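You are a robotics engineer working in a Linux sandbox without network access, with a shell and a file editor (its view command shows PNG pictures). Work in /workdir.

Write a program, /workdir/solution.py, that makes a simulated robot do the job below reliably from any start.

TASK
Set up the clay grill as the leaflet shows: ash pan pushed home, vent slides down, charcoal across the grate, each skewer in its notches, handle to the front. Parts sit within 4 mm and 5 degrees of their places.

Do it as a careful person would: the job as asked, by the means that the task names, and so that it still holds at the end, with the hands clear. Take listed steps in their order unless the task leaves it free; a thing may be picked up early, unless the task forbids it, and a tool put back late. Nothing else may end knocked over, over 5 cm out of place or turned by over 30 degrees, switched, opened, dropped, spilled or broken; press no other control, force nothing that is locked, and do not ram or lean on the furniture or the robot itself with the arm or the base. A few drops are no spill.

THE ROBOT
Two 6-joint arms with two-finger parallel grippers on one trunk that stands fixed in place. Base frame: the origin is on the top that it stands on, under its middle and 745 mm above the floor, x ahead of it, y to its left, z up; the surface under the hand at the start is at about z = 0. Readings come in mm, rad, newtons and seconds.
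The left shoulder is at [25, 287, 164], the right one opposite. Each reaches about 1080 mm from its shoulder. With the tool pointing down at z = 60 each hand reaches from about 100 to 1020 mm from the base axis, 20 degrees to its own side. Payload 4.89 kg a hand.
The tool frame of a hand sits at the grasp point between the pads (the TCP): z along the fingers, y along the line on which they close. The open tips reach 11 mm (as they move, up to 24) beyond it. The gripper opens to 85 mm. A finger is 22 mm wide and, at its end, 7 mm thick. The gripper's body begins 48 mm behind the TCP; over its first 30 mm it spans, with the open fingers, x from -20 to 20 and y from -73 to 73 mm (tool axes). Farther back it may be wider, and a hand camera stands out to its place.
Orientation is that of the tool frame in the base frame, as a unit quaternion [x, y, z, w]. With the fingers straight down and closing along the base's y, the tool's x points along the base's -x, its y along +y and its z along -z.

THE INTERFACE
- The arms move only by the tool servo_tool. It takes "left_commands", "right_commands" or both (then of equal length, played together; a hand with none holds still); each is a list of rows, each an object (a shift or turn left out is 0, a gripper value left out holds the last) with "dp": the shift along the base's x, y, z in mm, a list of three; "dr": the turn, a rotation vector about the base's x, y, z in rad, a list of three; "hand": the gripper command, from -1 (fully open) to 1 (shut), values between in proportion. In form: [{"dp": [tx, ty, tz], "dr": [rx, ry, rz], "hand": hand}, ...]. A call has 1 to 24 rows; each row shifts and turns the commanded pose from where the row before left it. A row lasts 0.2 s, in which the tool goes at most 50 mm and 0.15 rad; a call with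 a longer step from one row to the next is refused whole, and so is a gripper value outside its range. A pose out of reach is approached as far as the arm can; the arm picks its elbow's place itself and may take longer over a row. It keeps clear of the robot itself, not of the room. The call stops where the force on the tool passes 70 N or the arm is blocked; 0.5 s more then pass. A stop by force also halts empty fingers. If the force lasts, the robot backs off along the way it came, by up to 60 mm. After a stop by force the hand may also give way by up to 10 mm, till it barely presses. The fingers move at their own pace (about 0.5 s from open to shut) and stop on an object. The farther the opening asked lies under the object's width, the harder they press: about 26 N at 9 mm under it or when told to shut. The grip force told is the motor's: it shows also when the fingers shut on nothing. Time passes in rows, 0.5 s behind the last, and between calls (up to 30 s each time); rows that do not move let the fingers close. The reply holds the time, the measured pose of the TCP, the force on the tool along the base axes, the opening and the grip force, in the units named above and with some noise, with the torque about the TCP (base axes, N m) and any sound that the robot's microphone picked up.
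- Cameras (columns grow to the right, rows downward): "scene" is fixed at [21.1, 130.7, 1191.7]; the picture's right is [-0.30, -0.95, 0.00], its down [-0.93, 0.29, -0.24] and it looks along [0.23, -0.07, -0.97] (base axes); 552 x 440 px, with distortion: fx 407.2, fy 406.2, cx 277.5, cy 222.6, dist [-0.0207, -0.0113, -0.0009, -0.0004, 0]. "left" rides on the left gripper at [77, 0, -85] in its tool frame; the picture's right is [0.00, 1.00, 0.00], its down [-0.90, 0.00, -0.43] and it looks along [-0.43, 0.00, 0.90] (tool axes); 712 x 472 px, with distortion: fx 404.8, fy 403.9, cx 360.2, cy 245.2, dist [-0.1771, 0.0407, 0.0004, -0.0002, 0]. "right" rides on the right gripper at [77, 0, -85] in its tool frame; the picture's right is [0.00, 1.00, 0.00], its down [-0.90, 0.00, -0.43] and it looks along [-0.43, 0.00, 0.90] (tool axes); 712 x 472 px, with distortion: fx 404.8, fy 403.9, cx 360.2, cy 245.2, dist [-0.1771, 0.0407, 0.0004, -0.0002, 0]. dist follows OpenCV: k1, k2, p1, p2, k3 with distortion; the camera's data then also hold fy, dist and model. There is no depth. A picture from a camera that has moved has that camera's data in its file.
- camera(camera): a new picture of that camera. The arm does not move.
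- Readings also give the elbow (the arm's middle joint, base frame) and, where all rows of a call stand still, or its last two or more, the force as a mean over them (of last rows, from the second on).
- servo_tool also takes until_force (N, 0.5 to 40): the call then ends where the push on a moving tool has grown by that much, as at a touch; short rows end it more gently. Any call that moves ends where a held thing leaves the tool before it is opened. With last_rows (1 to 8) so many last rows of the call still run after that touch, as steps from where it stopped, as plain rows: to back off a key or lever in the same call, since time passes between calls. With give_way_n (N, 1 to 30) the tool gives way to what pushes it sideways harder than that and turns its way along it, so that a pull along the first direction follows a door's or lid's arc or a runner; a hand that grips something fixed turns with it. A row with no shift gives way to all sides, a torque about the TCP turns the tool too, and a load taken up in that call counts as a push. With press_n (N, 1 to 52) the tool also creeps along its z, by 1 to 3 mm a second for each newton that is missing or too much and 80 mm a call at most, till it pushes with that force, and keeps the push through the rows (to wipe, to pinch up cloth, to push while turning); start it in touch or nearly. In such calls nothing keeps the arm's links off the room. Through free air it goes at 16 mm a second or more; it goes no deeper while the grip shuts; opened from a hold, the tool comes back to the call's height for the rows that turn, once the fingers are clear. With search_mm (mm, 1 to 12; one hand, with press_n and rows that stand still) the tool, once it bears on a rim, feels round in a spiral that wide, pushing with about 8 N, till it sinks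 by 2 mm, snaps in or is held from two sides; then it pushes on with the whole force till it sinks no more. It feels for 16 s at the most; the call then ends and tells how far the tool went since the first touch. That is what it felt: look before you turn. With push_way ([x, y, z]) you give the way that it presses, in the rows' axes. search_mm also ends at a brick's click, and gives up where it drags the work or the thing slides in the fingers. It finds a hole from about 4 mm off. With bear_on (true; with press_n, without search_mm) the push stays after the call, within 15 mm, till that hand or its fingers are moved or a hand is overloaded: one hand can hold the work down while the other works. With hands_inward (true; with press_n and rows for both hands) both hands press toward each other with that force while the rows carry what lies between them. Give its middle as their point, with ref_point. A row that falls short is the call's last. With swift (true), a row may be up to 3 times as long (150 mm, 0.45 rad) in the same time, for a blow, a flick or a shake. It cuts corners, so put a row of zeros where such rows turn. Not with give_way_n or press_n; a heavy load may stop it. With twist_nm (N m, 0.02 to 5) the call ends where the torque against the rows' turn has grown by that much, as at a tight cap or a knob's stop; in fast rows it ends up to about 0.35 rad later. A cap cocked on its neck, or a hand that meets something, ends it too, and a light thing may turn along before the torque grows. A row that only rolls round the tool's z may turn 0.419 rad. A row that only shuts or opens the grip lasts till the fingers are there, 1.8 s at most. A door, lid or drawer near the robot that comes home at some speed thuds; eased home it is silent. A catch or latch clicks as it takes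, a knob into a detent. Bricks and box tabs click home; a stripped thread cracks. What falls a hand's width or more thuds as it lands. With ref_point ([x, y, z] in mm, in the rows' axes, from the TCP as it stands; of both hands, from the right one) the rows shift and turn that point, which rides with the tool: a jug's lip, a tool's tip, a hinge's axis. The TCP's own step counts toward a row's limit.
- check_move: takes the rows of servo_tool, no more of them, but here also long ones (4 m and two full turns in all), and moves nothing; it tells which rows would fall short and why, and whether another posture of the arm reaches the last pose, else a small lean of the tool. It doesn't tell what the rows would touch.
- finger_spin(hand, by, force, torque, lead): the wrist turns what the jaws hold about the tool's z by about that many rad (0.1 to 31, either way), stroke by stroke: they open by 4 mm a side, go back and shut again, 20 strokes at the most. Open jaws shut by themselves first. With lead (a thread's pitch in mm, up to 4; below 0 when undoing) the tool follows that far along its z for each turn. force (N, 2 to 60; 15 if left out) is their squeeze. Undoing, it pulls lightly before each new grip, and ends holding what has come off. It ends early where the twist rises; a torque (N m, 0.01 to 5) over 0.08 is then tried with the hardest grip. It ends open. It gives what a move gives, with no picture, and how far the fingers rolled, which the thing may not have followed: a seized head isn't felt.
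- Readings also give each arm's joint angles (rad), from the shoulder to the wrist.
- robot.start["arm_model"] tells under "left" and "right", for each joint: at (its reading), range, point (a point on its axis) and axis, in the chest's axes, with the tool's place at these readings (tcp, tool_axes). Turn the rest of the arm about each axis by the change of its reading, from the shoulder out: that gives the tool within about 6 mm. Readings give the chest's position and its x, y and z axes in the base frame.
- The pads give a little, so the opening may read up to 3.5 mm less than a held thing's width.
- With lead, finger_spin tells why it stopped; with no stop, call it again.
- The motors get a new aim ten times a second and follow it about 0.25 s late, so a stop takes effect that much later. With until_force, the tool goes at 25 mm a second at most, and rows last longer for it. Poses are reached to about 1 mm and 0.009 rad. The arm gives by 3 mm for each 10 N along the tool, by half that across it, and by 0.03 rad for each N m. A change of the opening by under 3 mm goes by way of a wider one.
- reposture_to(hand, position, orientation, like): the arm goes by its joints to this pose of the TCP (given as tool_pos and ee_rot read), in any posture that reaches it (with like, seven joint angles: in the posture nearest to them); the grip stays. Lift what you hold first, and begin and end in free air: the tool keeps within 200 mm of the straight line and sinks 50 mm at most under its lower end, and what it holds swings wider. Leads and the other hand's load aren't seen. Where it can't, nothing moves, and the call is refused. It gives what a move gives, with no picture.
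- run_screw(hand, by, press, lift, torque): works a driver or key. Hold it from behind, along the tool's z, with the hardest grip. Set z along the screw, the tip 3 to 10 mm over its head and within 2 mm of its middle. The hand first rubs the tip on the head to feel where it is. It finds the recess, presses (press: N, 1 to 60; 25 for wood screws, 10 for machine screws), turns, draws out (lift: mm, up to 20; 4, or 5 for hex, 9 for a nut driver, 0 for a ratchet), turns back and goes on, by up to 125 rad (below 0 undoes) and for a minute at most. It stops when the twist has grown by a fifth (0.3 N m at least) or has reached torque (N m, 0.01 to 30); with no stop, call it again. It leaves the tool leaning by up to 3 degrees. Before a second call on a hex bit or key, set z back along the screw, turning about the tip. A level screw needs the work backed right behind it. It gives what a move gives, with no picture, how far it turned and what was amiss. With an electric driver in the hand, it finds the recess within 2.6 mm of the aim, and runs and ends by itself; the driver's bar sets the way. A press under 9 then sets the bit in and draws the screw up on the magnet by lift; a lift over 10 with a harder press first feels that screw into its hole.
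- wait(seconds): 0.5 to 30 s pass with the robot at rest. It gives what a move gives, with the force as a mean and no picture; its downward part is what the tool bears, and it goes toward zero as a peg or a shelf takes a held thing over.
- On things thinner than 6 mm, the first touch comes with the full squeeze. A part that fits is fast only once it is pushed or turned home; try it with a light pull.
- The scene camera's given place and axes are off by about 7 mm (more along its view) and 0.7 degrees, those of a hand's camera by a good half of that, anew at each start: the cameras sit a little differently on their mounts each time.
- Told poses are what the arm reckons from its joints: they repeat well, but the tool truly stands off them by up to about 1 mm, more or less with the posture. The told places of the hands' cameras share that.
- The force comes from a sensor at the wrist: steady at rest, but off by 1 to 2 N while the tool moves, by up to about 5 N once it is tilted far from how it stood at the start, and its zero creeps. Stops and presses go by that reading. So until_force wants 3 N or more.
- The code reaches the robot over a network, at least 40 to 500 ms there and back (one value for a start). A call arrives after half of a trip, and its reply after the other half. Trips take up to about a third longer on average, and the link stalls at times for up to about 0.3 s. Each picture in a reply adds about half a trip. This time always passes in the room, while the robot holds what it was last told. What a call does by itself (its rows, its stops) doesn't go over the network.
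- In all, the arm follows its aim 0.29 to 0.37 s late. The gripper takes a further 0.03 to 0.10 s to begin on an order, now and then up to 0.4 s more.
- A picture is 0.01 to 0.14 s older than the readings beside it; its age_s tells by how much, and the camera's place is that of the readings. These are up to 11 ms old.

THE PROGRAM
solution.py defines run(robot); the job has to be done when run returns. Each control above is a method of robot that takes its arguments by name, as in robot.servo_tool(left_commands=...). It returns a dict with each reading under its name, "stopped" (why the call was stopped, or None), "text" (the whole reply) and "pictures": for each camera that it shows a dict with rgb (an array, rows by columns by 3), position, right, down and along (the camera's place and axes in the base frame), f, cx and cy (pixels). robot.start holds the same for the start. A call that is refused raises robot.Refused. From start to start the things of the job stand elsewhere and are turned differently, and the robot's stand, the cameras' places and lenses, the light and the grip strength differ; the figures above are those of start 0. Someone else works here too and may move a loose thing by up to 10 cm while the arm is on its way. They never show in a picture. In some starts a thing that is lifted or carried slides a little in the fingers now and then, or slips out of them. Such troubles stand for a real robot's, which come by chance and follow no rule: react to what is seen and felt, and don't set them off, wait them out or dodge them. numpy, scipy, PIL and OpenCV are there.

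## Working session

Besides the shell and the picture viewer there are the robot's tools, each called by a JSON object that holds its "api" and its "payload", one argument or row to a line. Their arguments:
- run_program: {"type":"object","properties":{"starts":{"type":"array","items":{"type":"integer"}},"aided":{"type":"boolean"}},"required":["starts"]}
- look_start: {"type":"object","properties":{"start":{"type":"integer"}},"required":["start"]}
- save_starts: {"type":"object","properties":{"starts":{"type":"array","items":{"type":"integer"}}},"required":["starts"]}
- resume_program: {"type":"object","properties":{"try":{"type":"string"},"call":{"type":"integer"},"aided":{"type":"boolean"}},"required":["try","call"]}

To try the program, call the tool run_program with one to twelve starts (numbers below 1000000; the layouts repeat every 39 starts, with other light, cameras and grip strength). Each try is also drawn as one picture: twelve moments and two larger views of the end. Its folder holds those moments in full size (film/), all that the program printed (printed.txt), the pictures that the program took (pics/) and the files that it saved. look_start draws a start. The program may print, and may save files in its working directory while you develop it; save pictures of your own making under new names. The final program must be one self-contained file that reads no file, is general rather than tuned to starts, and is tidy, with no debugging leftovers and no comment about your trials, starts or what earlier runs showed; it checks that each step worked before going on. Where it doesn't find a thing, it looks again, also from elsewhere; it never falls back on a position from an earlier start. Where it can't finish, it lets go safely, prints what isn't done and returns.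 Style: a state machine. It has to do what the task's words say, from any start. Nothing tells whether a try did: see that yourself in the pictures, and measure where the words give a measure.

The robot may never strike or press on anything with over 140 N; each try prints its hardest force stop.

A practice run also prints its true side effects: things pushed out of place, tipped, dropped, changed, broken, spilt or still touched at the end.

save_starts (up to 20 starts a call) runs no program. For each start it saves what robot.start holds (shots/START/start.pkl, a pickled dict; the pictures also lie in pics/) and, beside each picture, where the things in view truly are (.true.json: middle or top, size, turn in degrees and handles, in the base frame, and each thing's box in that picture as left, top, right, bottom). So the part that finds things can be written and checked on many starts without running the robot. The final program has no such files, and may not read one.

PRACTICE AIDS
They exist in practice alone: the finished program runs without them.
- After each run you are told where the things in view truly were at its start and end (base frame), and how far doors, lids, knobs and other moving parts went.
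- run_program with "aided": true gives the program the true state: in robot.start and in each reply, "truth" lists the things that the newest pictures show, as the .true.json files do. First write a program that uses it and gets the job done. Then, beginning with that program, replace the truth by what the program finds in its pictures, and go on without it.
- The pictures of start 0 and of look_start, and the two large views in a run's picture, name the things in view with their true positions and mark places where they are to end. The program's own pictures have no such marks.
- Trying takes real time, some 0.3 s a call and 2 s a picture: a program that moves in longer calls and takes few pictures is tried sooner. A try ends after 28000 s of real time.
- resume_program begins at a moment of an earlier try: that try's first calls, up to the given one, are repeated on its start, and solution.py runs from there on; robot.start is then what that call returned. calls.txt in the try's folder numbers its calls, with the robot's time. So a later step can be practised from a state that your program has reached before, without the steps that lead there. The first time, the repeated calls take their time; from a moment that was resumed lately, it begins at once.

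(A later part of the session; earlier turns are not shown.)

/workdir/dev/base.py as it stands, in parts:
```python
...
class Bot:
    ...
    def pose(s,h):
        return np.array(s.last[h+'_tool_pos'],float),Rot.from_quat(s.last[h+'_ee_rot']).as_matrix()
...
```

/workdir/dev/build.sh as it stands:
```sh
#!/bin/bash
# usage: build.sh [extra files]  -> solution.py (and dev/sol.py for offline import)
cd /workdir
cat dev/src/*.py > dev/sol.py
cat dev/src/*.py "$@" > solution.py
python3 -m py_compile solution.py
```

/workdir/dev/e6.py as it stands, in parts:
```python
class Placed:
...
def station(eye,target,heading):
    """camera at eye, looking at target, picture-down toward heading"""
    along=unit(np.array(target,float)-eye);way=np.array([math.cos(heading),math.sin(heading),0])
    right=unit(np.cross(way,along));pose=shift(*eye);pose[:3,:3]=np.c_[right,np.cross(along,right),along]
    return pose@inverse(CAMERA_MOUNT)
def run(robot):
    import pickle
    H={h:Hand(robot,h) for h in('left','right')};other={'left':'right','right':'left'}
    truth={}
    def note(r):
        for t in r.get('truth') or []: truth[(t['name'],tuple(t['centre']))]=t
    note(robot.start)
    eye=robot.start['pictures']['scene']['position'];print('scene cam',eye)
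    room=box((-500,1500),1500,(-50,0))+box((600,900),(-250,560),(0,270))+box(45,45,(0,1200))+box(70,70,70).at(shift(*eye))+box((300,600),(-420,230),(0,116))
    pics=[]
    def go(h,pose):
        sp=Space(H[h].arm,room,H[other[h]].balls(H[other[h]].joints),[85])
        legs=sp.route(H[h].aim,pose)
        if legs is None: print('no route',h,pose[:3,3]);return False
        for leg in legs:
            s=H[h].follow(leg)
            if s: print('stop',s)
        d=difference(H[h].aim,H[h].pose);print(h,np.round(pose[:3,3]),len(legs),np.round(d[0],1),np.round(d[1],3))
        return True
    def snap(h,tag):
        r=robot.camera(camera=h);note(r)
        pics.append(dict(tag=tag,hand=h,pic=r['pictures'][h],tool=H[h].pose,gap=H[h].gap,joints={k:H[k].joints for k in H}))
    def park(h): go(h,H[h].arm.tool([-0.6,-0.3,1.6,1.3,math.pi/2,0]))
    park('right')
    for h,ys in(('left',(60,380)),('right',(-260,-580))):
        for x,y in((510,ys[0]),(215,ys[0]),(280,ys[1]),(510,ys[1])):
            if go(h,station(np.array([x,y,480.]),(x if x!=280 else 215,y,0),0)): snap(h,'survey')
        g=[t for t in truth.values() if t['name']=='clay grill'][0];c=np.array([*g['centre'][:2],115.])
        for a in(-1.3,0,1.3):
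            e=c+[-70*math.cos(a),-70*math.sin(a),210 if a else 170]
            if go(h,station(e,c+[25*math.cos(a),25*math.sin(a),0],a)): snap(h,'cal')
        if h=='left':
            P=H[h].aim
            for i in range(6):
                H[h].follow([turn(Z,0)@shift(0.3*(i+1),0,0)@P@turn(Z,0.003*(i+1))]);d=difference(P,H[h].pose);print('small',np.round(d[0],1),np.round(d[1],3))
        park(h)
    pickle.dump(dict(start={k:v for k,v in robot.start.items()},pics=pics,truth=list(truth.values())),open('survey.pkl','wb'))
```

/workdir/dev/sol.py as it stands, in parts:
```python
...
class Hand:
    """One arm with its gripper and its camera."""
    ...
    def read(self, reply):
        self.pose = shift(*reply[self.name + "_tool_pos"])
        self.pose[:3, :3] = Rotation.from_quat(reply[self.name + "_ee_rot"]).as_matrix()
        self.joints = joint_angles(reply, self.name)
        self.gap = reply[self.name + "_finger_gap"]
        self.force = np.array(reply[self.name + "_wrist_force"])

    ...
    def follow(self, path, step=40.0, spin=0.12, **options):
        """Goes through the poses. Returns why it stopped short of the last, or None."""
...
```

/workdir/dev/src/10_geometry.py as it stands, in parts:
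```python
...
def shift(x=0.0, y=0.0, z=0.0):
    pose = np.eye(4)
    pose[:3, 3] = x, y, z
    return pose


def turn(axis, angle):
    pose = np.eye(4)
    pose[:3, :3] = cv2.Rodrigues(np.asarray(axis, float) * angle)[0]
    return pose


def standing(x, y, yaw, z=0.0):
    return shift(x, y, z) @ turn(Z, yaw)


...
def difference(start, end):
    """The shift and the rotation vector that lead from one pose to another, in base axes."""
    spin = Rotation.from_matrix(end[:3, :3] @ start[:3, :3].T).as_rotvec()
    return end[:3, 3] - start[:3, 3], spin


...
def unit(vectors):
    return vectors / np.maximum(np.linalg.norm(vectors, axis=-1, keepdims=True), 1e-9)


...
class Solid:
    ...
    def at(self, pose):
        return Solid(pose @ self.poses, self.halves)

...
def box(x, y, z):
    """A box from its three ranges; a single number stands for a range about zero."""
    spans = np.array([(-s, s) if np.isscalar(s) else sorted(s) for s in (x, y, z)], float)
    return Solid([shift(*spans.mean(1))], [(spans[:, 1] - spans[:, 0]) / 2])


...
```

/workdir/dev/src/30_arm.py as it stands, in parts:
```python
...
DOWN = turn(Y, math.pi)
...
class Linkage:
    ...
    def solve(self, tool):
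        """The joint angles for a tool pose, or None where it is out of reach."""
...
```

View /workdir/dev/a.png

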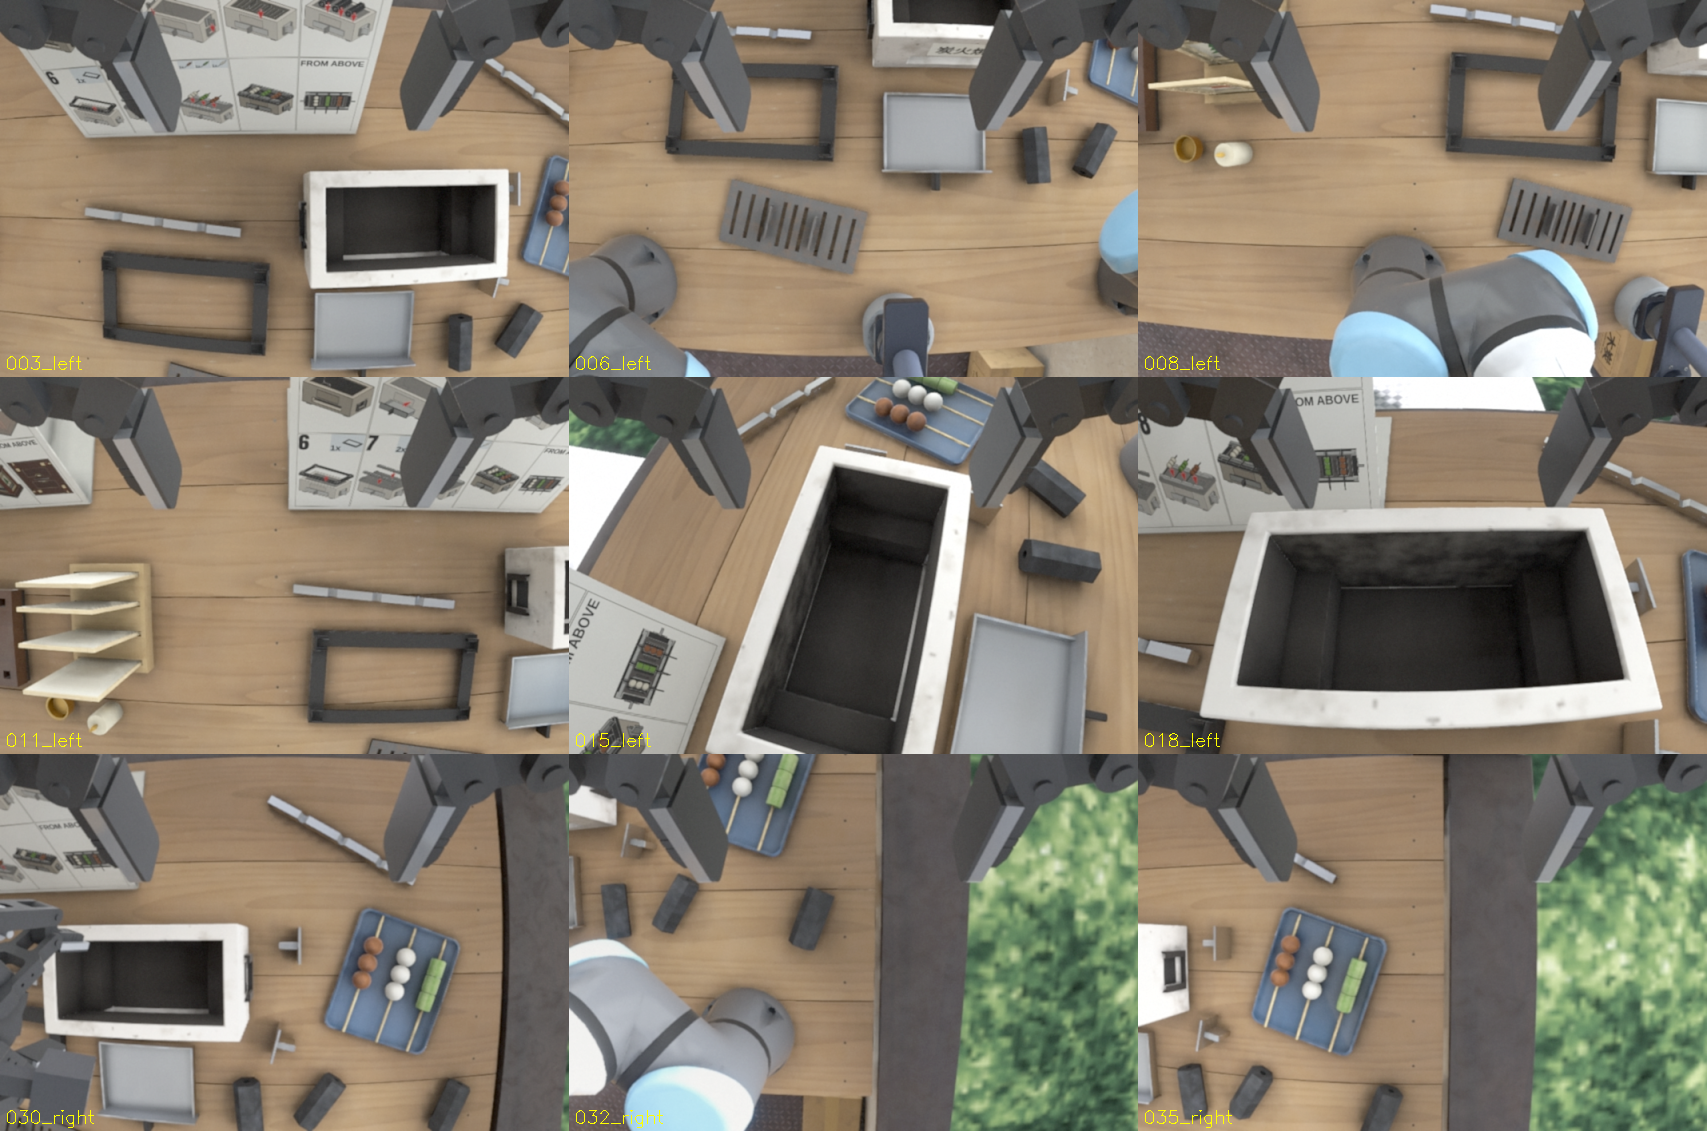

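```bash
cd /workdir; cat > dev/e7.py <<'E'

class Placed:
    def __init__(s,shape,pose): s.shape,s.pose=shape,pose
CAMERA_MOUNT=np.eye(4)
def run(robot):
    np.set_printoptions(suppress=True,linewidth=150)
    h=Hand(robot,'left')
    P=standing(450,200,0.7,260)@turn(Y,0.3)@DOWN
    h.follow([P])
    def show(t):
        d=difference(h.aim,h.pose);e=difference(P,h.pose)
        print(t,'err',np.round(d[0],1),np.round(d[1]*1000).astype(int),'abs',np.round(e[0],1),np.round(e[1]*1000).astype(int),'q',np.round(1000*(h.joints-h.arm.solve(P))).astype(int))
    show('0')
    for i in range(12): h.follow([P[:,:]@np.eye(4)*1 if 0 else shift(*P[:3,3])@turn(Z,0.002*(i+1))@shift(*-P[:3,3])@P]);show('yaw')
    h.follow([P]);show('0')
    for i in range(12): h.follow([shift(0.2*(i+1))@P]);show('x')
    h.follow([P]);show('0')
    for i in range(10): h.follow([shift(*P[:3,3])@turn(Y,0.002*(i+1))@shift(*-P[:3,3])@P]);show('pitch')
    h.follow([P]);show('0')
    for i in range(8): h.follow([shift(z=-4.5*(i+1))@P],step=1.5);show('down')
    for i in range(4): h.follow([P]);show('back');h.follow([shift(20*i,10,30)@P@turn(Z,0.3*i)])
    for i in range(4): h.follow([P,P,P],until_force=8);show('backu');h.follow([shift(5*i,10,10)@P@turn(Z,0.1*i)])
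E
dev/build.sh dev/e7.py
```

```text
(no output)
```

{"api": "run_program", "payload": {
  "starts": [34],
  "aided": true
}}

```text
start 34: the program ran to its end; ended at 69 s after 62 calls; force stops 0; side effects: none; picture: runs/010_start34/film.png
truly, at the start (base frame, mm): clay grill middle [475.0, -260.0, 58.0], turned -92.0 degrees; ash pan middle [251.0, -240.0, 15.0], turned -67.0 degrees; fire grate middle [248.0, 34.0, 11.0], turned -70.0 degrees; charcoal log middle [216.0, -405.0, 18.0], turned -8.0 degrees; charcoal log middle [161.0, -550.0, 18.0], turned -171.0 degrees; charcoal log middle [153.0, -675.0, 18.0], turned 50.0 degrees; vent slide middle [382.0, -484.0, 22.0], turned -81.0 degrees; vent slide middle [453.0, -450.0, 22.0], turned -140.0 degrees; rim frame middle [439.0, 49.0, 13.0], turned -92.0 degrees; notched bar middle [541.0, 39.0, 8.0], turned -93.0 degrees; notched bar middle [586.0, -466.0, 8.0], turned 97.0 degrees; dumpling skewer middle [424.0, -657.0, 18.0], turned -85.0 degrees; leek skewer middle [429.0, -709.0, 16.0], turned -85.0 degrees; meatball skewer middle [420.0, -606.0, 18.0], turned -85.0 degrees; leaflet middle [692.0, 8.0, 133.0], turned -92.0 degrees
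truly, at the end (base frame, mm): clay grill middle [475.0, -260.0, 58.0], turned -92.0 degrees; ash pan middle [251.0, -240.0, 15.0], turned -67.0 degrees; fire grate middle [248.0, 34.0, 11.0], turned -70.0 degrees; charcoal log middle [216.0, -405.0, 18.0], turned -8.0 degrees; charcoal log middle [161.0, -550.0, 18.0], turned -171.0 degrees; charcoal log middle [153.0, -675.0, 18.0], turned 50.0 degrees; vent slide middle [382.0, -484.0, 22.0], turned -81.0 degrees; vent slide middle [453.0, -450.0, 22.0], turned -140.0 degrees; rim frame middle [439.0, 49.0, 13.0], turned -92.0 degrees; notched bar middle [541.0, 39.0, 8.0], turned -93.0 degrees; notched bar middle [586.0, -466.0, 8.0], turned 97.0 degrees; dumpling skewer middle [424.0, -657.0, 18.0], turned -85.0 degrees; leek skewer middle [429.0, -709.0, 16.0], turned -85.0 degrees; meatball skewer middle [420.0, -606.0, 18.0], turned -85.0 degrees; pine panel middle [450.0, 450.0, 78.0], turned -90.0 degrees; maple panel middle [487.0, 450.0, 78.0], turned -90.0 degrees
[-0.2 -0.1 -0.7] [-2 -6  0] abs [-0.2 -0.1 -0.7] [-2 -4  0] q [-1 -2  4  6 -2 -2]
pitch err [-0.2 -0.1 -0.7] [-2 -8  0] abs [-0.2 -0.1 -0.7] [-2 -4  0] q [-1 -2  4  6 -2 -2]
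pitch err [-0.2 -0.1 -0.7] [-4  0  0] abs [-0.2 -0.1 -0.7] [-4  6  0] q [-2  2 -2 -5 -6 -3]
pitch err [-0.1 -0.1 -0.7] [-4 -2  0] abs [-0.1 -0.1 -0.7] [-4  6  0] q [-2  2 -2 -5 -6 -3]
pitch err [-0.1 -0.1 -0.7] [-4 -4  0] abs [-0.1 -0.1 -0.7] [-4  6  0] q [-2  2 -2 -5 -6 -3]
pitch err [-0.1 -0.1 -0.7] [-4 -6  0] abs [-0.1 -0.1 -0.7] [-4  6  0] q [-2  2 -2 -5 -6 -3]
pitch err [ 0.  -0.2 -0.8] [ 1  1 -1] abs [ 0.  -0.2 -0.8] [ 1 15 -1] q [  1   9 -10 -15   0   0]
pitch err [ 0.  -0.2 -0.8] [ 1 -1 -1] abs [ 0.  -0.2 -0.8] [ 1 15 -1] q [  1   9 -10 -15   0   0]
pitch err [ 0.  -0.2 -0.8] [ 1 -3 -1] abs [ 0.  -0.2 -0.8] [ 1 15 -1] q [  1   9 -10 -15   0   0]
pitch err [ 0.  -0.2 -0.8] [ 1 -5 -1] abs [ 0.  -0.2 -0.8] [ 1 15 -1] q [  1   9 -10 -15   0   0]
0 err [ 0.  -0.1 -0.7] [-2 -4  0] abs [ 0.  -0.1 -0.7] [-2 -4  0] q [-1 -2  4  6 -2 -2]
down err [ 0.  -0.2 -0.4] [-3 -2 -2] abs [ 0.  -0.2 -4.9] [-3 -2 -2] q [-1  0 12 16 -2 -2]
down err [-0.3 -0.2 -0.4] [-3 -2 -2] abs [-0.3 -0.2 -9.4] [-3 -2 -2] q [-1  2 23 29 -2 -2]
down err [ 0.1 -0.3  0. ] [-2 -4  0] abs [  0.1  -0.3 -13.5] [-2 -4  0] q [-1  4 32 39 -2 -2]
down err [ 0.1 -0.1  0. ] [-3 -2 -2] abs [  0.1  -0.1 -18. ] [-3 -2 -2] q [-1  7 40 51 -2 -2]
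down err [-0.1  0.  -0.8] [-3 -4 -1] abs [ -0.1   0.  -23.3] [-3 -4 -1] q [-1 11 52 65 -2 -2]
down err [-0.1 -0.1 -0.5] [-3 -2 -2] abs [ -0.1  -0.1 -27.5] [-3 -2 -2] q [-1 12 59 76 -2 -2]
down err [ 0.  -0.2 -0.2] [-3 -2 -2] abs [  0.   -0.2 -31.7] [-3 -2 -2] q [-1 16 68 88 -2 -2]
down err [ 0.1 -0.2 -0.1] [-3 -4 -1] abs [  0.1  -0.2 -36.1] [-3 -4 -1] q [ -1  19  77 100  -2  -2]
back err [ 0.  -0.1 -0.5] [-2 -4  0] abs [ 0.  -0.1 -0.5] [-2 -4  0] q [-1 -3  5  8 -2 -2]
back err [ 0.3  0.  -0.9] [-3 -2  0] abs [ 0.3  0.  -0.9] [-3 -2  0] q [-1 -2  2  4 -2 -2]
back err [ 0.  -0.4 -0.6] [-1 -3 -2] abs [ 0.  -0.4 -0.6] [-1 -3 -2] q [ 1 -3  4  6  0 -3]
back err [-0.3 -0.2 -0.5] [ 5 -5  4] abs [-0.3 -0.2 -0.5] [ 5 -5  4] q [ 3 -3  4  8  3  7]
backu err [0.3 0.  0.1] [-2 -4  0] abs [0.3 0.  0.1] [-2 -4  0] q [-1 -2  2  2 -2 -2]
backu err [ 0.2 -0.1 -0.3] [-2 -4  0] abs [ 0.2 -0.1 -0.3] [-2 -4  0] q [-1 -2  2  4 -2 -2]
backu err [ 0.1 -0.2  0.2] [-3 -2 -2] abs [ 0.1 -0.2  0.2] [-3 -2 -2] q [-1 -2  2  2 -2 -2]
backu err [ 0.1  0.  -0.3] [-1  1 -4] abs [ 0.1  0.  -0.3] [-1  1 -4] q [ 1  0  0  1  0 -3]
```

```bash
cd /workdir; head -30 runs/010*/printed.txt
```

```text
0 err [-0.2  0.1 -0.6] [-5 -3  1] abs [-0.2  0.1 -0.6] [-5 -3  1] q [-2 -3  4  4 -4 -3]
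yaw err [-0.2 -0.3 -0.6] [-1 -3 -4] abs [-0.2 -0.3 -0.6] [-1 -3 -2] q [-1 -3  4  4 -2 -2]
yaw err [-0.1 -0.3 -0.6] [-1 -3 -6] abs [-0.1 -0.3 -0.6] [-1 -3 -2] q [-1 -3  4  4 -2 -2]
yaw err [-0.2 -0.3 -0.6] [-1 -3 -8] abs [-0.2 -0.3 -0.6] [-1 -3 -2] q [-1 -3  4  4 -2 -2]
yaw err [-0.1 -0.3 -0.6] [-2 -6  1] abs [-0.1 -0.3 -0.6] [-2 -6  9] q [-1 -3  5  6 -4  5]
yaw err [-0.2 -0.3 -0.6] [-1 -3 -1] abs [-0.2 -0.3 -0.6] [-1 -3  9] q [-1 -3  5  6 -4  5]
yaw err [-0.2 -0.3 -0.6] [-1 -3 -3] abs [-0.2 -0.3 -0.6] [-1 -3  9] q [-1 -3  5  6 -4  5]
yaw err [-0.1 -0.3 -0.6] [-1 -3 -5] abs [-0.1 -0.3 -0.6] [-1 -3  9] q [-1 -3  5  6 -4  5]
yaw err [-0.1 -0.3 -0.6] [-4 -4  2] abs [-0.1 -0.3 -0.6] [-4 -3 18] q [-2 -5  7  9 -6 14]
yaw err [-0.2 -0.2 -0.6] [-2 -3  0] abs [-0.2 -0.2 -0.6] [-2 -3 18] q [-2 -5  7  9 -6 14]
yaw err [-0.2 -0.2 -0.6] [-2 -3 -2] abs [-0.2 -0.2 -0.6] [-2 -3 18] q [-2 -5  7  9 -6 14]
yaw err [-0.2 -0.2 -0.6] [-2 -3 -4] abs [-0.2 -0.2 -0.6] [-2 -3 18] q [-2 -5  7  9 -6 14]
yaw err [-0.2 -0.2 -0.6] [-3 -5 -6] abs [-0.2 -0.2 -0.6] [-3 -5 18] q [-2 -5  7  9 -6 14]
0 err [-0.1 -0.2 -0.7] [-2 -4  0] abs [-0.1 -0.2 -0.7] [-2 -4  0] q [-1 -3  4  4 -2 -2]
x err [-0.3 -0.3 -0.7] [-2 -4  0] abs [-0.1 -0.3 -0.7] [-2 -4  0] q [-1 -3  4  4 -2 -2]
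x err [-0.5 -0.3 -0.7] [-2 -4  0] abs [-0.1 -0.3 -0.7] [-2 -4  0] q [-1 -3  4  4 -2 -2]
x err [ 0.3  0.2 -0.7] [-3 -2  0] abs [ 0.9  0.2 -0.7] [-3 -2  0] q [-1  0  2  4 -2 -3]
x err [ 0.2  0.2 -0.7] [-2 -4  0] abs [ 1.   0.2 -0.7] [-2 -4  0] q [-1  0  2  4 -2 -3]
x err [ 0.   0.2 -0.7] [-2 -4  0] abs [ 1.   0.2 -0.7] [-2 -4  0] q [-1  0  2  4 -2 -3]
x err [-0.2  0.2 -0.7] [-2 -4  0] abs [ 1.   0.2 -0.7] [-2 -4  0] q [-1  0  2  4 -2 -3]
x err [-0.4  0.2 -0.7] [-2 -4  0] abs [ 1.   0.2 -0.7] [-2 -4  0] q [-1  0  2  4 -2 -3]
x err [-0.6  0.2 -0.7] [-2 -4  0] abs [ 1.   0.2 -0.7] [-2 -4  0] q [-1  0  2  4 -2 -3]
x err [ 0.1  0.4 -0.5] [-2 -4  0] abs [ 1.9  0.4 -0.5] [-2 -4  0] q [-2  2  0  4 -2 -3]
x err [-0.2  0.3 -0.5] [-2 -4  0] abs [ 1.8  0.3 -0.5] [-2 -4  0] q [-2  2  0  4 -2 -3]
x err [-0.4  0.3 -0.5] [-2 -4  0] abs [ 1.8  0.3 -0.5] [-2 -4  0] q [-2  2  0  4 -2 -3]
x err [-0.6  0.4 -0.5] [-2 -4  0] abs [ 1.8  0.4 -0.5] [-2 -4  0] q [-2  2  0  4 -2 -3]
0 err [-0.2 -0.2 -0.7] [-2 -4  0] abs [-0.2 -0.2 -0.7] [-2 -4  0] q [-1 -3  4  6 -2 -2]
pitch err [-0.2 -0.1 -0.7] [-2 -6  0] abs [-0.2 -0.1 -0.7] [-2 -4  0] q [-1 -2  4  6 -2 -2]
pitch err [-0.2 -0.1 -0.7] [-2 -8  0] abs [-0.2 -0.1 -0.7] [-2 -4  0] q [-1 -2  4  6 -2 -2]
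pitch err [-0.2 -0.1 -0.7] [-4  0  0] abs [-0.2 -0.1 -0.7] [-4  6  0] q [-2  2 -2 -5 -6 -3]
```

```bash
cd /workdir
python3 - <<'E'
p='dev/e6.py';s=open(p).read()
s=s.replace("+box(70,70,70).at(shift(*eye))","")
s=s.replace("""    for h,ys in(('left',(60,380)),('right',(-260,-580))):
        for x,y in((510,ys[0]),(215,ys[0]),(280,ys[1]),(510,ys[1])):
            if go(h,station(np.array([x,y,480.]),(x if x!=280 else 215,y,0),0)): snap(h,'survey')
""","""    for h,pts in(('left',((520,30),(230,30),(230,330),(520,330))),('right',((520,-570),(230,-570),(230,-270),(520,-270)))):
        for x,y in pts:
            out=unit(np.array([x,y,0])-H[h].arm.base*[1,1,0])
            for d in(0,50,100,150):
                if go(h,station(np.array([x,y,480.])+d*out,(x,y,0),0)): snap(h,'survey');break
""")
a=s.index("        if h=='left':");b=s.index("        park(h)\n    pickle")
s=s[:a]+s[b:]
s=s.replace("        g=[t for t in truth.values() if t['name']=='clay grill'][0]","        g=[t for t in truth.values() if t['name']=='clay grill'][-1]")
s=s.replace("d=difference(H[h].aim,H[h].pose);print(h,np.round(pose[:3,3]),len(legs),np.round(d[0],1),np.round(d[1],3))","pass")
s=s.replace("210 if a else 170","240 if a else 190").replace("[25*math.cos(a),25*math.sin(a),0]","[45*math.cos(a),45*math.sin(a),0]").replace("[-70*math.cos(a),-70*math.sin(a)","[-40*math.cos(a),-40*math.sin(a)")
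open(p,'w').write(s)
E
dev/build.sh dev/e6.py
```

```text
(no output)
```

{"api": "run_program", "payload": {
  "starts": [34,0,6,12,19,22,29,37],
  "aided": true
}}

```text
start 34: the program ran to its end; ended at 53 s after 26 calls; force stops 0; side effects: none; picture: runs/011_start34/film.png
truly, at the start (base frame, mm): clay grill middle [475.0, -260.0, 58.0], turned -92.0 degrees; ash pan middle [251.0, -240.0, 15.0], turned -67.0 degrees; fire grate middle [248.0, 34.0, 11.0], turned -70.0 degrees; charcoal log middle [216.0, -405.0, 18.0], turned -8.0 degrees; charcoal log middle [161.0, -550.0, 18.0], turned -171.0 degrees; charcoal log middle [153.0, -675.0, 18.0], turned 50.0 degrees; vent slide middle [382.0, -484.0, 22.0], turned -81.0 degrees; vent slide middle [453.0, -450.0, 22.0], turned -140.0 degrees; rim frame middle [439.0, 49.0, 13.0], turned -92.0 degrees; notched bar middle [541.0, 39.0, 8.0], turned -93.0 degrees; notched bar middle [586.0, -466.0, 8.0], turned 97.0 degrees; dumpling skewer middle [424.0, -657.0, 18.0], turned -85.0 degrees; leek skewer middle [429.0, -709.0, 16.0], turned -85.0 degrees; meatball skewer middle [420.0, -606.0, 18.0], turned -85.0 degrees; leaflet middle [692.0, 8.0, 133.0], turned -92.0 degrees
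truly, at the end (base frame, mm): clay grill middle [475.0, -260.0, 58.0], turned -92.0 degrees; ash pan middle [251.0, -240.0, 15.0], turned -67.0 degrees; fire grate middle [248.0, 34.0, 11.0], turned -70.0 degrees; charcoal log middle [216.0, -405.0, 18.0], turned -8.0 degrees; charcoal log middle [161.0, -550.0, 18.0], turned -171.0 degrees; charcoal log middle [153.0, -675.0, 18.0], turned 50.0 degrees; vent slide middle [382.0, -484.0, 22.0], turned -81.0 degrees; vent slide middle [453.0, -450.0, 22.0], turned -140.0 degrees; rim frame middle [439.0, 49.0, 13.0], turned -92.0 degrees; notched bar middle [541.0, 39.0, 8.0], turned -93.0 degrees; notched bar middle [586.0, -466.0, 8.0], turned 97.0 degrees; dumpling skewer middle [424.0, -657.0, 18.0], turned -85.0 degrees; leek skewer middle [429.0, -709.0, 16.0], turned -85.0 degrees; meatball skewer middle [420.0, -606.0, 18.0], turned -85.0 degrees; leaflet middle [692.0, 8.0, 133.0], turned -92.0 degrees
scene cam [159.1 684.5 380.4]
no route left [ 482.35441042 -286.49133978  263.07115748]
no route left [ 509.64811177 -260.          218.77987816]
no route left [426.28449794 508.28439865 432.98656982]
no route right [ 552.93078744 -270.          370.81294381]
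no route right [ 589.55439232 -258.11793007  368.15829576]
no route right [ 626.21144667 -246.32770586  366.73540554]
no route right [ 663.2322441  -234.51555835  366.48753524]
stop the arm fell short
no route right [ 509.64811177 -260.          218.77987816]
no route right [ 482.35441042 -233.50866022  263.07115748]

start 0: the program ran to its end; ended at 62 s after 31 calls; force stops 0; side effects: none; picture: runs/011_start0/film.png
truly, at the start (base frame, mm): clay grill middle [445.0, -33.0, 58.0], turned 81.0 degrees; ash pan middle [262.0, -55.0, 15.0], turned -90.0 degrees; fire grate middle [204.0, 316.0, 11.0], turned -94.0 degrees; charcoal log middle [112.0, 114.0, 18.0], turned -3.0 degrees; charcoal log middle [104.0, -136.0, 18.0], turned -131.0 degrees; charcoal log middle [195.0, -212.0, 18.0], turned -174.0 degrees; vent slide middle [335.0, -239.0, 22.0], turned -97.0 degrees; vent slide middle [434.0, -221.0, 22.0], turned 110.0 degrees; rim frame middle [372.0, 269.0, 13.0], turned 92.0 degrees; notched bar middle [518.0, 331.0, 8.0], turned -91.0 degrees; notched bar middle [615.0, -309.0, 8.0], turned -108.0 degrees; dumpling skewer middle [318.0, -376.0, 18.0], turned -86.0 degrees; leek skewer middle [341.0, -484.0, 12.0], turned -119.0 degrees; meatball skewer middle [315.0, -324.0, 18.0], turned -86.0 degrees; leaflet middle [649.0, 230.0, 133.0], turned -90.0 degrees; square dish middle [319.0, -376.0, 6.0], turned -86.0 degrees
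truly, at the end (base frame, mm): clay grill middle [445.0, -33.0, 58.0], turned 81.0 degrees; ash pan middle [262.0, -55.0, 15.0], turned -90.0 degrees; fire grate middle [204.0, 316.0, 11.0], turned -94.0 degrees; charcoal log middle [112.0, 114.0, 18.0], turned -3.0 degrees; charcoal log middle [104.0, -136.0, 18.0], turned -131.0 degrees; charcoal log middle [195.0, -212.0, 18.0], turned -174.0 degrees; vent slide middle [335.0, -239.0, 22.0], turned -97.0 degrees; vent slide middle [434.0, -221.0, 22.0], turned 110.0 degrees; rim frame middle [372.0, 269.0, 13.0], turned 92.0 degrees; notched bar middle [518.0, 331.0, 8.0], turned -91.0 degrees; notched bar middle [615.0, -309.0, 8.0], turned -108.0 degrees; dumpling skewer middle [318.0, -376.0, 18.0], turned -86.0 degrees; leek skewer middle [341.0, -484.0, 12.0], turned -119.0 degrees; meatball skewer middle [315.0, -324.0, 18.0], turned -86.0 degrees; maple panel middle [437.0, 700.0, 78.0], turned -90.0 degrees; pine panel middle [401.0, 700.0, 78.0], turned -90.0 degrees
scene cam [  21.1  130.7 1191.7]

start 6: the program ran to its end; ended at 63 s after 32 calls; force stops 0; side effects: none; picture: runs/011_start6/film.png
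truly, at the start (base frame, mm): clay grill middle [410.0, -70.0, 58.0], turned -90.0 degrees; ash pan middle [220.0, -19.0, 15.0], turned 84.0 degrees; fire grate middle [155.0, 223.0, 11.0], turned -112.0 degrees; charcoal log middle [187.0, -215.0, 18.0], turned -18.0 degrees; vent slide middle [331.0, -265.0, 22.0], turned -54.0 degrees; vent slide middle [434.0, -266.0, 22.0], turned 87.0 degrees; rim frame middle [353.0, 231.0, 13.0], turned -91.0 degrees; notched bar middle [480.0, 285.0, 8.0], turned -99.0 degrees; notched bar middle [557.0, -200.0, 8.0], turned 104.0 degrees; dumpling skewer middle [439.0, -440.0, 18.0], turned -101.0 degrees; leek skewer middle [429.0, -491.0, 16.0], turned -101.0 degrees; meatball skewer middle [449.0, -389.0, 18.0], turned -101.0 degrees; square dish middle [440.0, -440.0, 6.0], turned -101.0 degrees; leaflet middle [638.0, 200.0, 133.0], turned -91.0 degrees
truly, at the end (base frame, mm): clay grill middle [410.0, -70.0, 58.0], turned -90.0 degrees; ash pan middle [220.0, -19.0, 15.0], turned 84.0 degrees; fire grate middle [155.0, 223.0, 11.0], turned -112.0 degrees; charcoal log middle [187.0, -215.0, 18.0], turned -18.0 degrees; charcoal log middle [233.0, -450.0, 18.0], turned 53.0 degrees; vent slide middle [331.0, -265.0, 22.0], turned -54.0 degrees; vent slide middle [434.0, -266.0, 22.0], turned 87.0 degrees; rim frame middle [353.0, 231.0, 13.0], turned -91.0 degrees; notched bar middle [480.0, 285.0, 8.0], turned -99.0 degrees; notched bar middle [557.0, -200.0, 8.0], turned 104.0 degrees; dumpling skewer middle [439.0, -440.0, 18.0], turned -101.0 degrees; leek skewer middle [429.0, -491.0, 16.0], turned -101.0 degrees; meatball skewer middle [449.0, -389.0, 18.0], turned -101.0 degrees; maple panel middle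 [437.0, 650.0, 78.0], turned -90.0 degrees; pine panel middle [400.0, 650.0, 78.0], turned -90.0 degrees; pine panel middle [356.0, 650.0, 78.0], turned -90.0 degrees
scene cam [ -69.3  -10.4 1146.8]

start 12: the program ran to its end; ended at 62 s after 32 calls; force stops 0; side effects: none; picture: runs/011_start12/film.png
truly, at the start (base frame, mm): clay grill middle [485.0, 50.0, 58.0], turned -88.0 degrees; ash pan middle [279.0, 20.0, 15.0], turned 91.0 degrees; fire grate middle [284.0, 379.0, 11.0], turned -92.0 degrees; charcoal log middle [57.0, -154.0, 18.0], turned -25.0 degrees; charcoal log middle [191.0, -132.0, 18.0], turned -50.0 degrees; charcoal log middle [184.0, -252.0, 18.0], turned -127.0 degrees; vent slide middle [299.0, -114.0, 22.0], turned 128.0 degrees; vent slide middle [397.0, -183.0, 22.0], turned -165.0 degrees; rim frame middle [429.0, 339.0, 13.0], turned -92.0 degrees; notched bar middle [543.0, 349.0, 8.0], turned -96.0 degrees; notched bar middle [615.0, -206.0, 8.0], turned 79.0 degrees; dumpling skewer middle [374.0, -350.0, 18.0], turned -77.0 degrees; leek skewer middle [386.0, -401.0, 16.0], turned -77.0 degrees; meatball skewer middle [397.0, -279.0, 18.0], turned 116.0 degrees; leaflet middle [678.0, 242.0, 133.0], turned -90.0 degrees; square dish middle [376.0, -350.0, 6.0], turned -77.0 degrees
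truly, at the end (base frame, mm): clay grill middle [485.0, 50.0, 58.0], turned -88.0 degrees; ash pan middle [279.0, 20.0, 15.0], turned 91.0 degrees; fire grate middle [284.0, 379.0, 11.0], turned -92.0 degrees; charcoal log middle [57.0, -154.0, 18.0], turned -25.0 degrees; charcoal log middle [191.0, -132.0, 18.0], turned -50.0 degrees; vent slide middle [299.0, -114.0, 22.0], turned 128.0 degrees; vent slide middle [397.0, -183.0, 22.0], turned -165.0 degrees; rim frame middle [429.0, 339.0, 13.0], turned -92.0 degrees; notched bar middle [543.0, 349.0, 8.0], turned -96.0 degrees; notched bar middle [615.0, -206.0, 8.0], turned 79.0 degrees; dumpling skewer middle [374.0, -350.0, 18.0], turned -77.0 degrees; leek skewer middle [386.0, -401.0, 16.0], turned -77.0 degrees; meatball skewer middle [397.0, -279.0, 18.0], turned 116.0 degrees; pine panel middle [407.0, 750.0, 78.0], turned -90.0 degrees; pine panel middle [451.0, 750.0, 78.0], turned -90.0 degrees; maple panel middle [487.0, 750.0, 78.0], turned -90.0 degrees
scene cam [-114.3  -86.7 1163.2]

start 19: the program ran to its end; ended at 65 s after 32 calls; force stops 0; side effects: none; picture: runs/011_start19/film.png
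truly, at the start (base frame, mm): clay grill middle [479.0, 33.0, 58.0], turned 71.0 degrees; ash pan middle [261.0, 6.0, 15.0], turned -93.0 degrees; fire grate middle [209.0, 259.0, 11.0], turned -118.0 degrees; charcoal log middle [222.0, -183.0, 18.0], turned -61.0 degrees; charcoal log middle [65.0, -232.0, 18.0], turned -38.0 degrees; vent slide middle [383.0, -155.0, 22.0], turned -89.0 degrees; vent slide middle [514.0, -160.0, 22.0], turned 108.0 degrees; rim frame middle [422.0, 343.0, 13.0], turned -95.0 degrees; notched bar middle [565.0, 369.0, 8.0], turned -97.0 degrees; notched bar middle [664.0, -206.0, 8.0], turned -110.0 degrees; dumpling skewer middle [425.0, -315.0, 18.0], turned -90.0 degrees; leek skewer middle [529.0, -468.0, 11.0], turned 85.0 degrees; meatball skewer middle [425.0, -263.0, 18.0], turned -90.0 degrees; leaflet middle [699.0, 280.0, 133.0], turned -90.0 degrees; square dish middle [427.0, -315.0, 6.0], turned -90.0 degrees
truly, at the end (base frame, mm): clay grill middle [479.0, 33.0, 58.0], turned 71.0 degrees; ash pan middle [261.0, 6.0, 15.0], turned -93.0 degrees; fire grate middle [209.0, 259.0, 11.0], turned -118.0 degrees; charcoal log middle [222.0, -183.0, 18.0], turned -61.0 degrees; charcoal log middle [243.0, -424.0, 18.0], turned -21.0 degrees; vent slide middle [383.0, -155.0, 22.0], turned -89.0 degrees; vent slide middle [514.0, -160.0, 22.0], turned 108.0 degrees; rim frame middle [422.0, 343.0, 13.0], turned -95.0 degrees; notched bar middle [565.0, 369.0, 8.0], turned -97.0 degrees; notched bar middle [664.0, -206.0, 8.0], turned -110.0 degrees; dumpling skewer middle [425.0, -315.0, 18.0], turned -90.0 degrees; leek skewer middle [529.0, -468.0, 11.0], turned 85.0 degrees; meatball skewer middle [425.0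, -263.0, 18.0], turned -90.0 degrees; pine panel middle [407.0, 750.0, 78.0], turned -90.0 degrees; pine panel middle [451.0, 750.0, 78.0], turned -90.0 degrees; maple panel middle [487.0, 750.0, 78.0], turned -90.0 degrees
scene cam [ -13.1 -183.6 1158.6]

start 22: the program ran to its end; ended at 68 s after 32 calls; force stops 0; side effects: none; picture: runs/011_start22/film.png
truly, at the start (base frame, mm): clay grill middle [416.0, 87.0, 58.0], turned -91.0 degrees; ash pan middle [230.0, 74.0, 15.0], turned -91.0 degrees; fire grate middle [212.0, 429.0, 11.0], turned -97.0 degrees; charcoal log middle [193.0, 238.0, 18.0], turned -129.0 degrees; charcoal log middle [48.0, -207.0, 18.0], turned -175.0 degrees; charcoal log middle [126.0, -143.0, 18.0], turned 2.0 degrees; vent slide middle [258.0, -81.0, 22.0], turned 28.0 degrees; vent slide middle [445.0, -124.0, 22.0], turned -58.0 degrees; rim frame middle [384.0, 418.0, 13.0], turned -95.0 degrees; notched bar middle [503.0, 370.0, 8.0], turned -89.0 degrees; notched bar middle [698.0, -184.0, 8.0], turned 88.0 degrees; dumpling skewer middle [365.0, -264.0, 18.0], turned -88.0 degrees; leek skewer middle [370.0, -395.0, 11.0], turned 56.0 degrees; meatball skewer middle [363.0, -212.0, 18.0], turned -88.0 degrees; leaflet middle [626.0, 286.0, 133.0], turned -90.0 degrees; square dish middle [366.0, -264.0, 6.0], turned -88.0 degrees
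truly, at the end (base frame, mm): clay grill middle [416.0, 87.0, 58.0], turned -91.0 degrees; ash pan middle [230.0, 74.0, 15.0], turned -91.0 degrees; fire grate middle [212.0, 429.0, 11.0], turned -97.0 degrees; charcoal log middle [193.0, 238.0, 18.0], turned -129.0 degrees; charcoal log middle [48.0, -207.0, 18.0], turned -175.0 degrees; charcoal log middle [126.0, -143.0, 18.0], turned 2.0 degrees; vent slide middle [258.0, -81.0, 22.0], turned 28.0 degrees; vent slide middle [445.0, -124.0, 22.0], turned -58.0 degrees; rim frame middle [384.0, 418.0, 13.0], turned -95.0 degrees; notched bar middle [503.0, 370.0, 8.0], turned -89.0 degrees; notched bar middle [698.0, -184.0, 8.0], turned 88.0 degrees; dumpling skewer middle [365.0, -264.0, 18.0], turned -88.0 degrees; leek skewer middle [370.0, -395.0, 11.0], turned 56.0 degrees; meatball skewer middle [363.0, -212.0, 18.0], turned -88.0 degrees
scene cam [ -54.9  -73.7 1120.9]

start 29: the program ran to its end; ended at 62 s after 26 calls; force stops 0; side effects: none; picture: runs/011_start29/film.png
truly, at the start (base frame, mm): clay grill middle [480.0, -286.0, 58.0], turned -89.0 degrees; ash pan middle [273.0, -270.0, 15.0], turned -104.0 degrees; fire grate middle [256.0, -44.0, 11.0], turned -102.0 degrees; charcoal log middle [242.0, -431.0, 18.0], turned -157.0 degrees; charcoal log middle [124.0, -540.0, 18.0], turned 134.0 degrees; charcoal log middle [204.0, -678.0, 18.0], turned -89.0 degrees; vent slide middle [330.0, -447.0, 22.0], turned -60.0 degrees; vent slide middle [432.0, -477.0, 22.0], turned 117.0 degrees; rim frame middle [425.0, 62.0, 13.0], turned -91.0 degrees; notched bar middle [551.0, 143.0, 8.0], turned 90.0 degrees; notched bar middle [666.0, -385.0, 8.0], turned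 -73.0 degrees; dumpling skewer middle [422.0, -609.0, 18.0], turned -85.0 degrees; leek skewer middle [438.0, -712.0, 12.0], turned -134.0 degrees; meatball skewer middle [417.0, -557.0, 18.0], turned -85.0 degrees; leaflet middle [699.0, -20.0, 133.0], turned -90.0 degrees
truly, at the end (base frame, mm): clay grill middle [480.0, -286.0, 58.0], turned -89.0 degrees; ash pan middle [273.0, -270.0, 15.0], turned -104.0 degrees; fire grate middle [256.0, -44.0, 11.0], turned -102.0 degrees; charcoal log middle [242.0, -431.0, 18.0], turned -157.0 degrees; charcoal log middle [124.0, -540.0, 18.0], turned 134.0 degrees; charcoal log middle [204.0, -678.0, 18.0], turned -89.0 degrees; vent slide middle [330.0, -447.0, 22.0], turned -60.0 degrees; vent slide middle [432.0, -477.0, 22.0], turned 117.0 degrees; rim frame middle [425.0, 62.0, 13.0], turned -91.0 degrees; notched bar middle [551.0, 143.0, 8.0], turned 90.0 degrees; notched bar middle [666.0, -385.0, 8.0], turned -73.0 degrees; dumpling skewer middle [422.0, -609.0, 18.0], turned -85.0 degrees; leek skewer middle [438.0, -712.0, 12.0], turned -134.0 degrees; meatball skewer middle [417.0, -557.0, 18.0], turned -85.0 degrees; leaflet middle [699.0, -20.0, 133.0], turned -90.0 degrees; square dish middle [423.0, -609.0, 6.0], turned -85.0 degrees
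scene cam [  49.8 -626.6 1213. ]
no route left [ 487.35441042 -312.49133978  263.07115748]
no route left [ 514.64811177 -286.          218.77987816]
no route left [426.26485001 508.10563357 432.6765788 ]
no route right [ 552.93078744 -270.          370.81294381]
no route right [ 589.54971991 -258.10358781  368.1587153 ]
no route right [ 626.20213797 -246.29910438  366.73625404]
no route right [ 663.21829048 -234.47264175  366.48883056]
stop the arm fell short
no route right [ 514.64811177 -286.          218.77987816]
no route right [ 487.35441042 -259.50866022  263.07115748]

start 37: the program ran to its end; ended at 69 s after 32 calls; force stops 0; side effects: none; picture: runs/011_start37/film.png
truly, at the start (base frame, mm): clay grill middle [450.0, 19.0, 58.0], turned -88.0 degrees; ash pan middle [239.0, 123.0, 15.0], turned 170.0 degrees; fire grate middle [209.0, 335.0, 11.0], turned 94.0 degrees; charcoal log middle [296.0, -43.0, 18.0], turned 146.0 degrees; charcoal log middle [131.0, -126.0, 18.0], turned 173.0 degrees; vent slide middle [280.0, -172.0, 22.0], turned -71.0 degrees; vent slide middle [473.0, -165.0, 22.0], turned 104.0 degrees; rim frame middle [449.0, 323.0, 13.0], turned -91.0 degrees; notched bar middle [552.0, 325.0, 8.0], turned -93.0 degrees; notched bar middle [647.0, -134.0, 8.0], turned 98.0 degrees; dumpling skewer middle [386.0, -315.0, 18.0], turned -102.0 degrees; leek skewer middle [373.0, -422.0, 12.0], turned 109.0 degrees; meatball skewer middle [397.0, -264.0, 18.0], turned -102.0 degrees; square dish middle [387.0, -315.0, 6.0], turned -102.0 degrees; leaflet middle [687.0, 303.0, 133.0], turned -92.0 degrees
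truly, at the end (base frame, mm): clay grill middle [450.0, 19.0, 58.0], turned -88.0 degrees; ash pan middle [239.0, 123.0, 15.0], turned 170.0 degrees; fire grate middle [209.0, 335.0, 11.0], turned 94.0 degrees; charcoal log middle [296.0, -43.0, 18.0], turned 146.0 degrees; vent slide middle [280.0, -172.0, 22.0], turned -71.0 degrees; vent slide middle [473.0, -165.0, 22.0], turned 104.0 degrees; rim frame middle [449.0, 323.0, 13.0], turned -91.0 degrees; notched bar middle [552.0, 325.0, 8.0], turned -93.0 degrees; notched bar middle [647.0, -134.0, 8.0], turned 98.0 degrees; dumpling skewer middle [386.0, -315.0, 18.0], turned -102.0 degrees; leek skewer middle [373.0, -422.0, 12.0], turned 109.0 degrees; meatball skewer middle [397.0, -264.0, 18.0], turned -102.0 degrees
scene cam [ 33.2 759.  744.4]
```

```bash
cd /workdir; ls runs
```

```text
002_start1
004_start1
005_start1
006_start1
007_start1
008_start1
009_start30
010_start34
011_start0
011_start12
011_start19
011_start22
011_start29
011_start34
011_start37
011_start6
```

```bash
cd /workdir; cat > dev/v1.py <<'E'
import pickle,glob,cv2,numpy as np
ims=[]
for f in sorted(glob.glob('runs/011*/survey.pkl')):
    d=pickle.load(open(f,'rb'));P=[p for p in d['pics'] if p['tag']=='survey']
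    for i in (3,-1):
        im=P[i]['pic']['rgb'][::-1,::-1,::-1];im=cv2.resize(im,None,fx=0.62,fy=0.62,interpolation=cv2.INTER_AREA).copy()
        cv2.putText(im,f.split('/')[1][4:],(5,285),0,0.5,(0,255,255));ims.append(im)
cv2.imwrite('dev/a.png',np.vstack([np.hstack(ims[i:i+4]) for i in range(0,16,4)]))
E
python3 dev/v1.py
```

```text
(no output)
```

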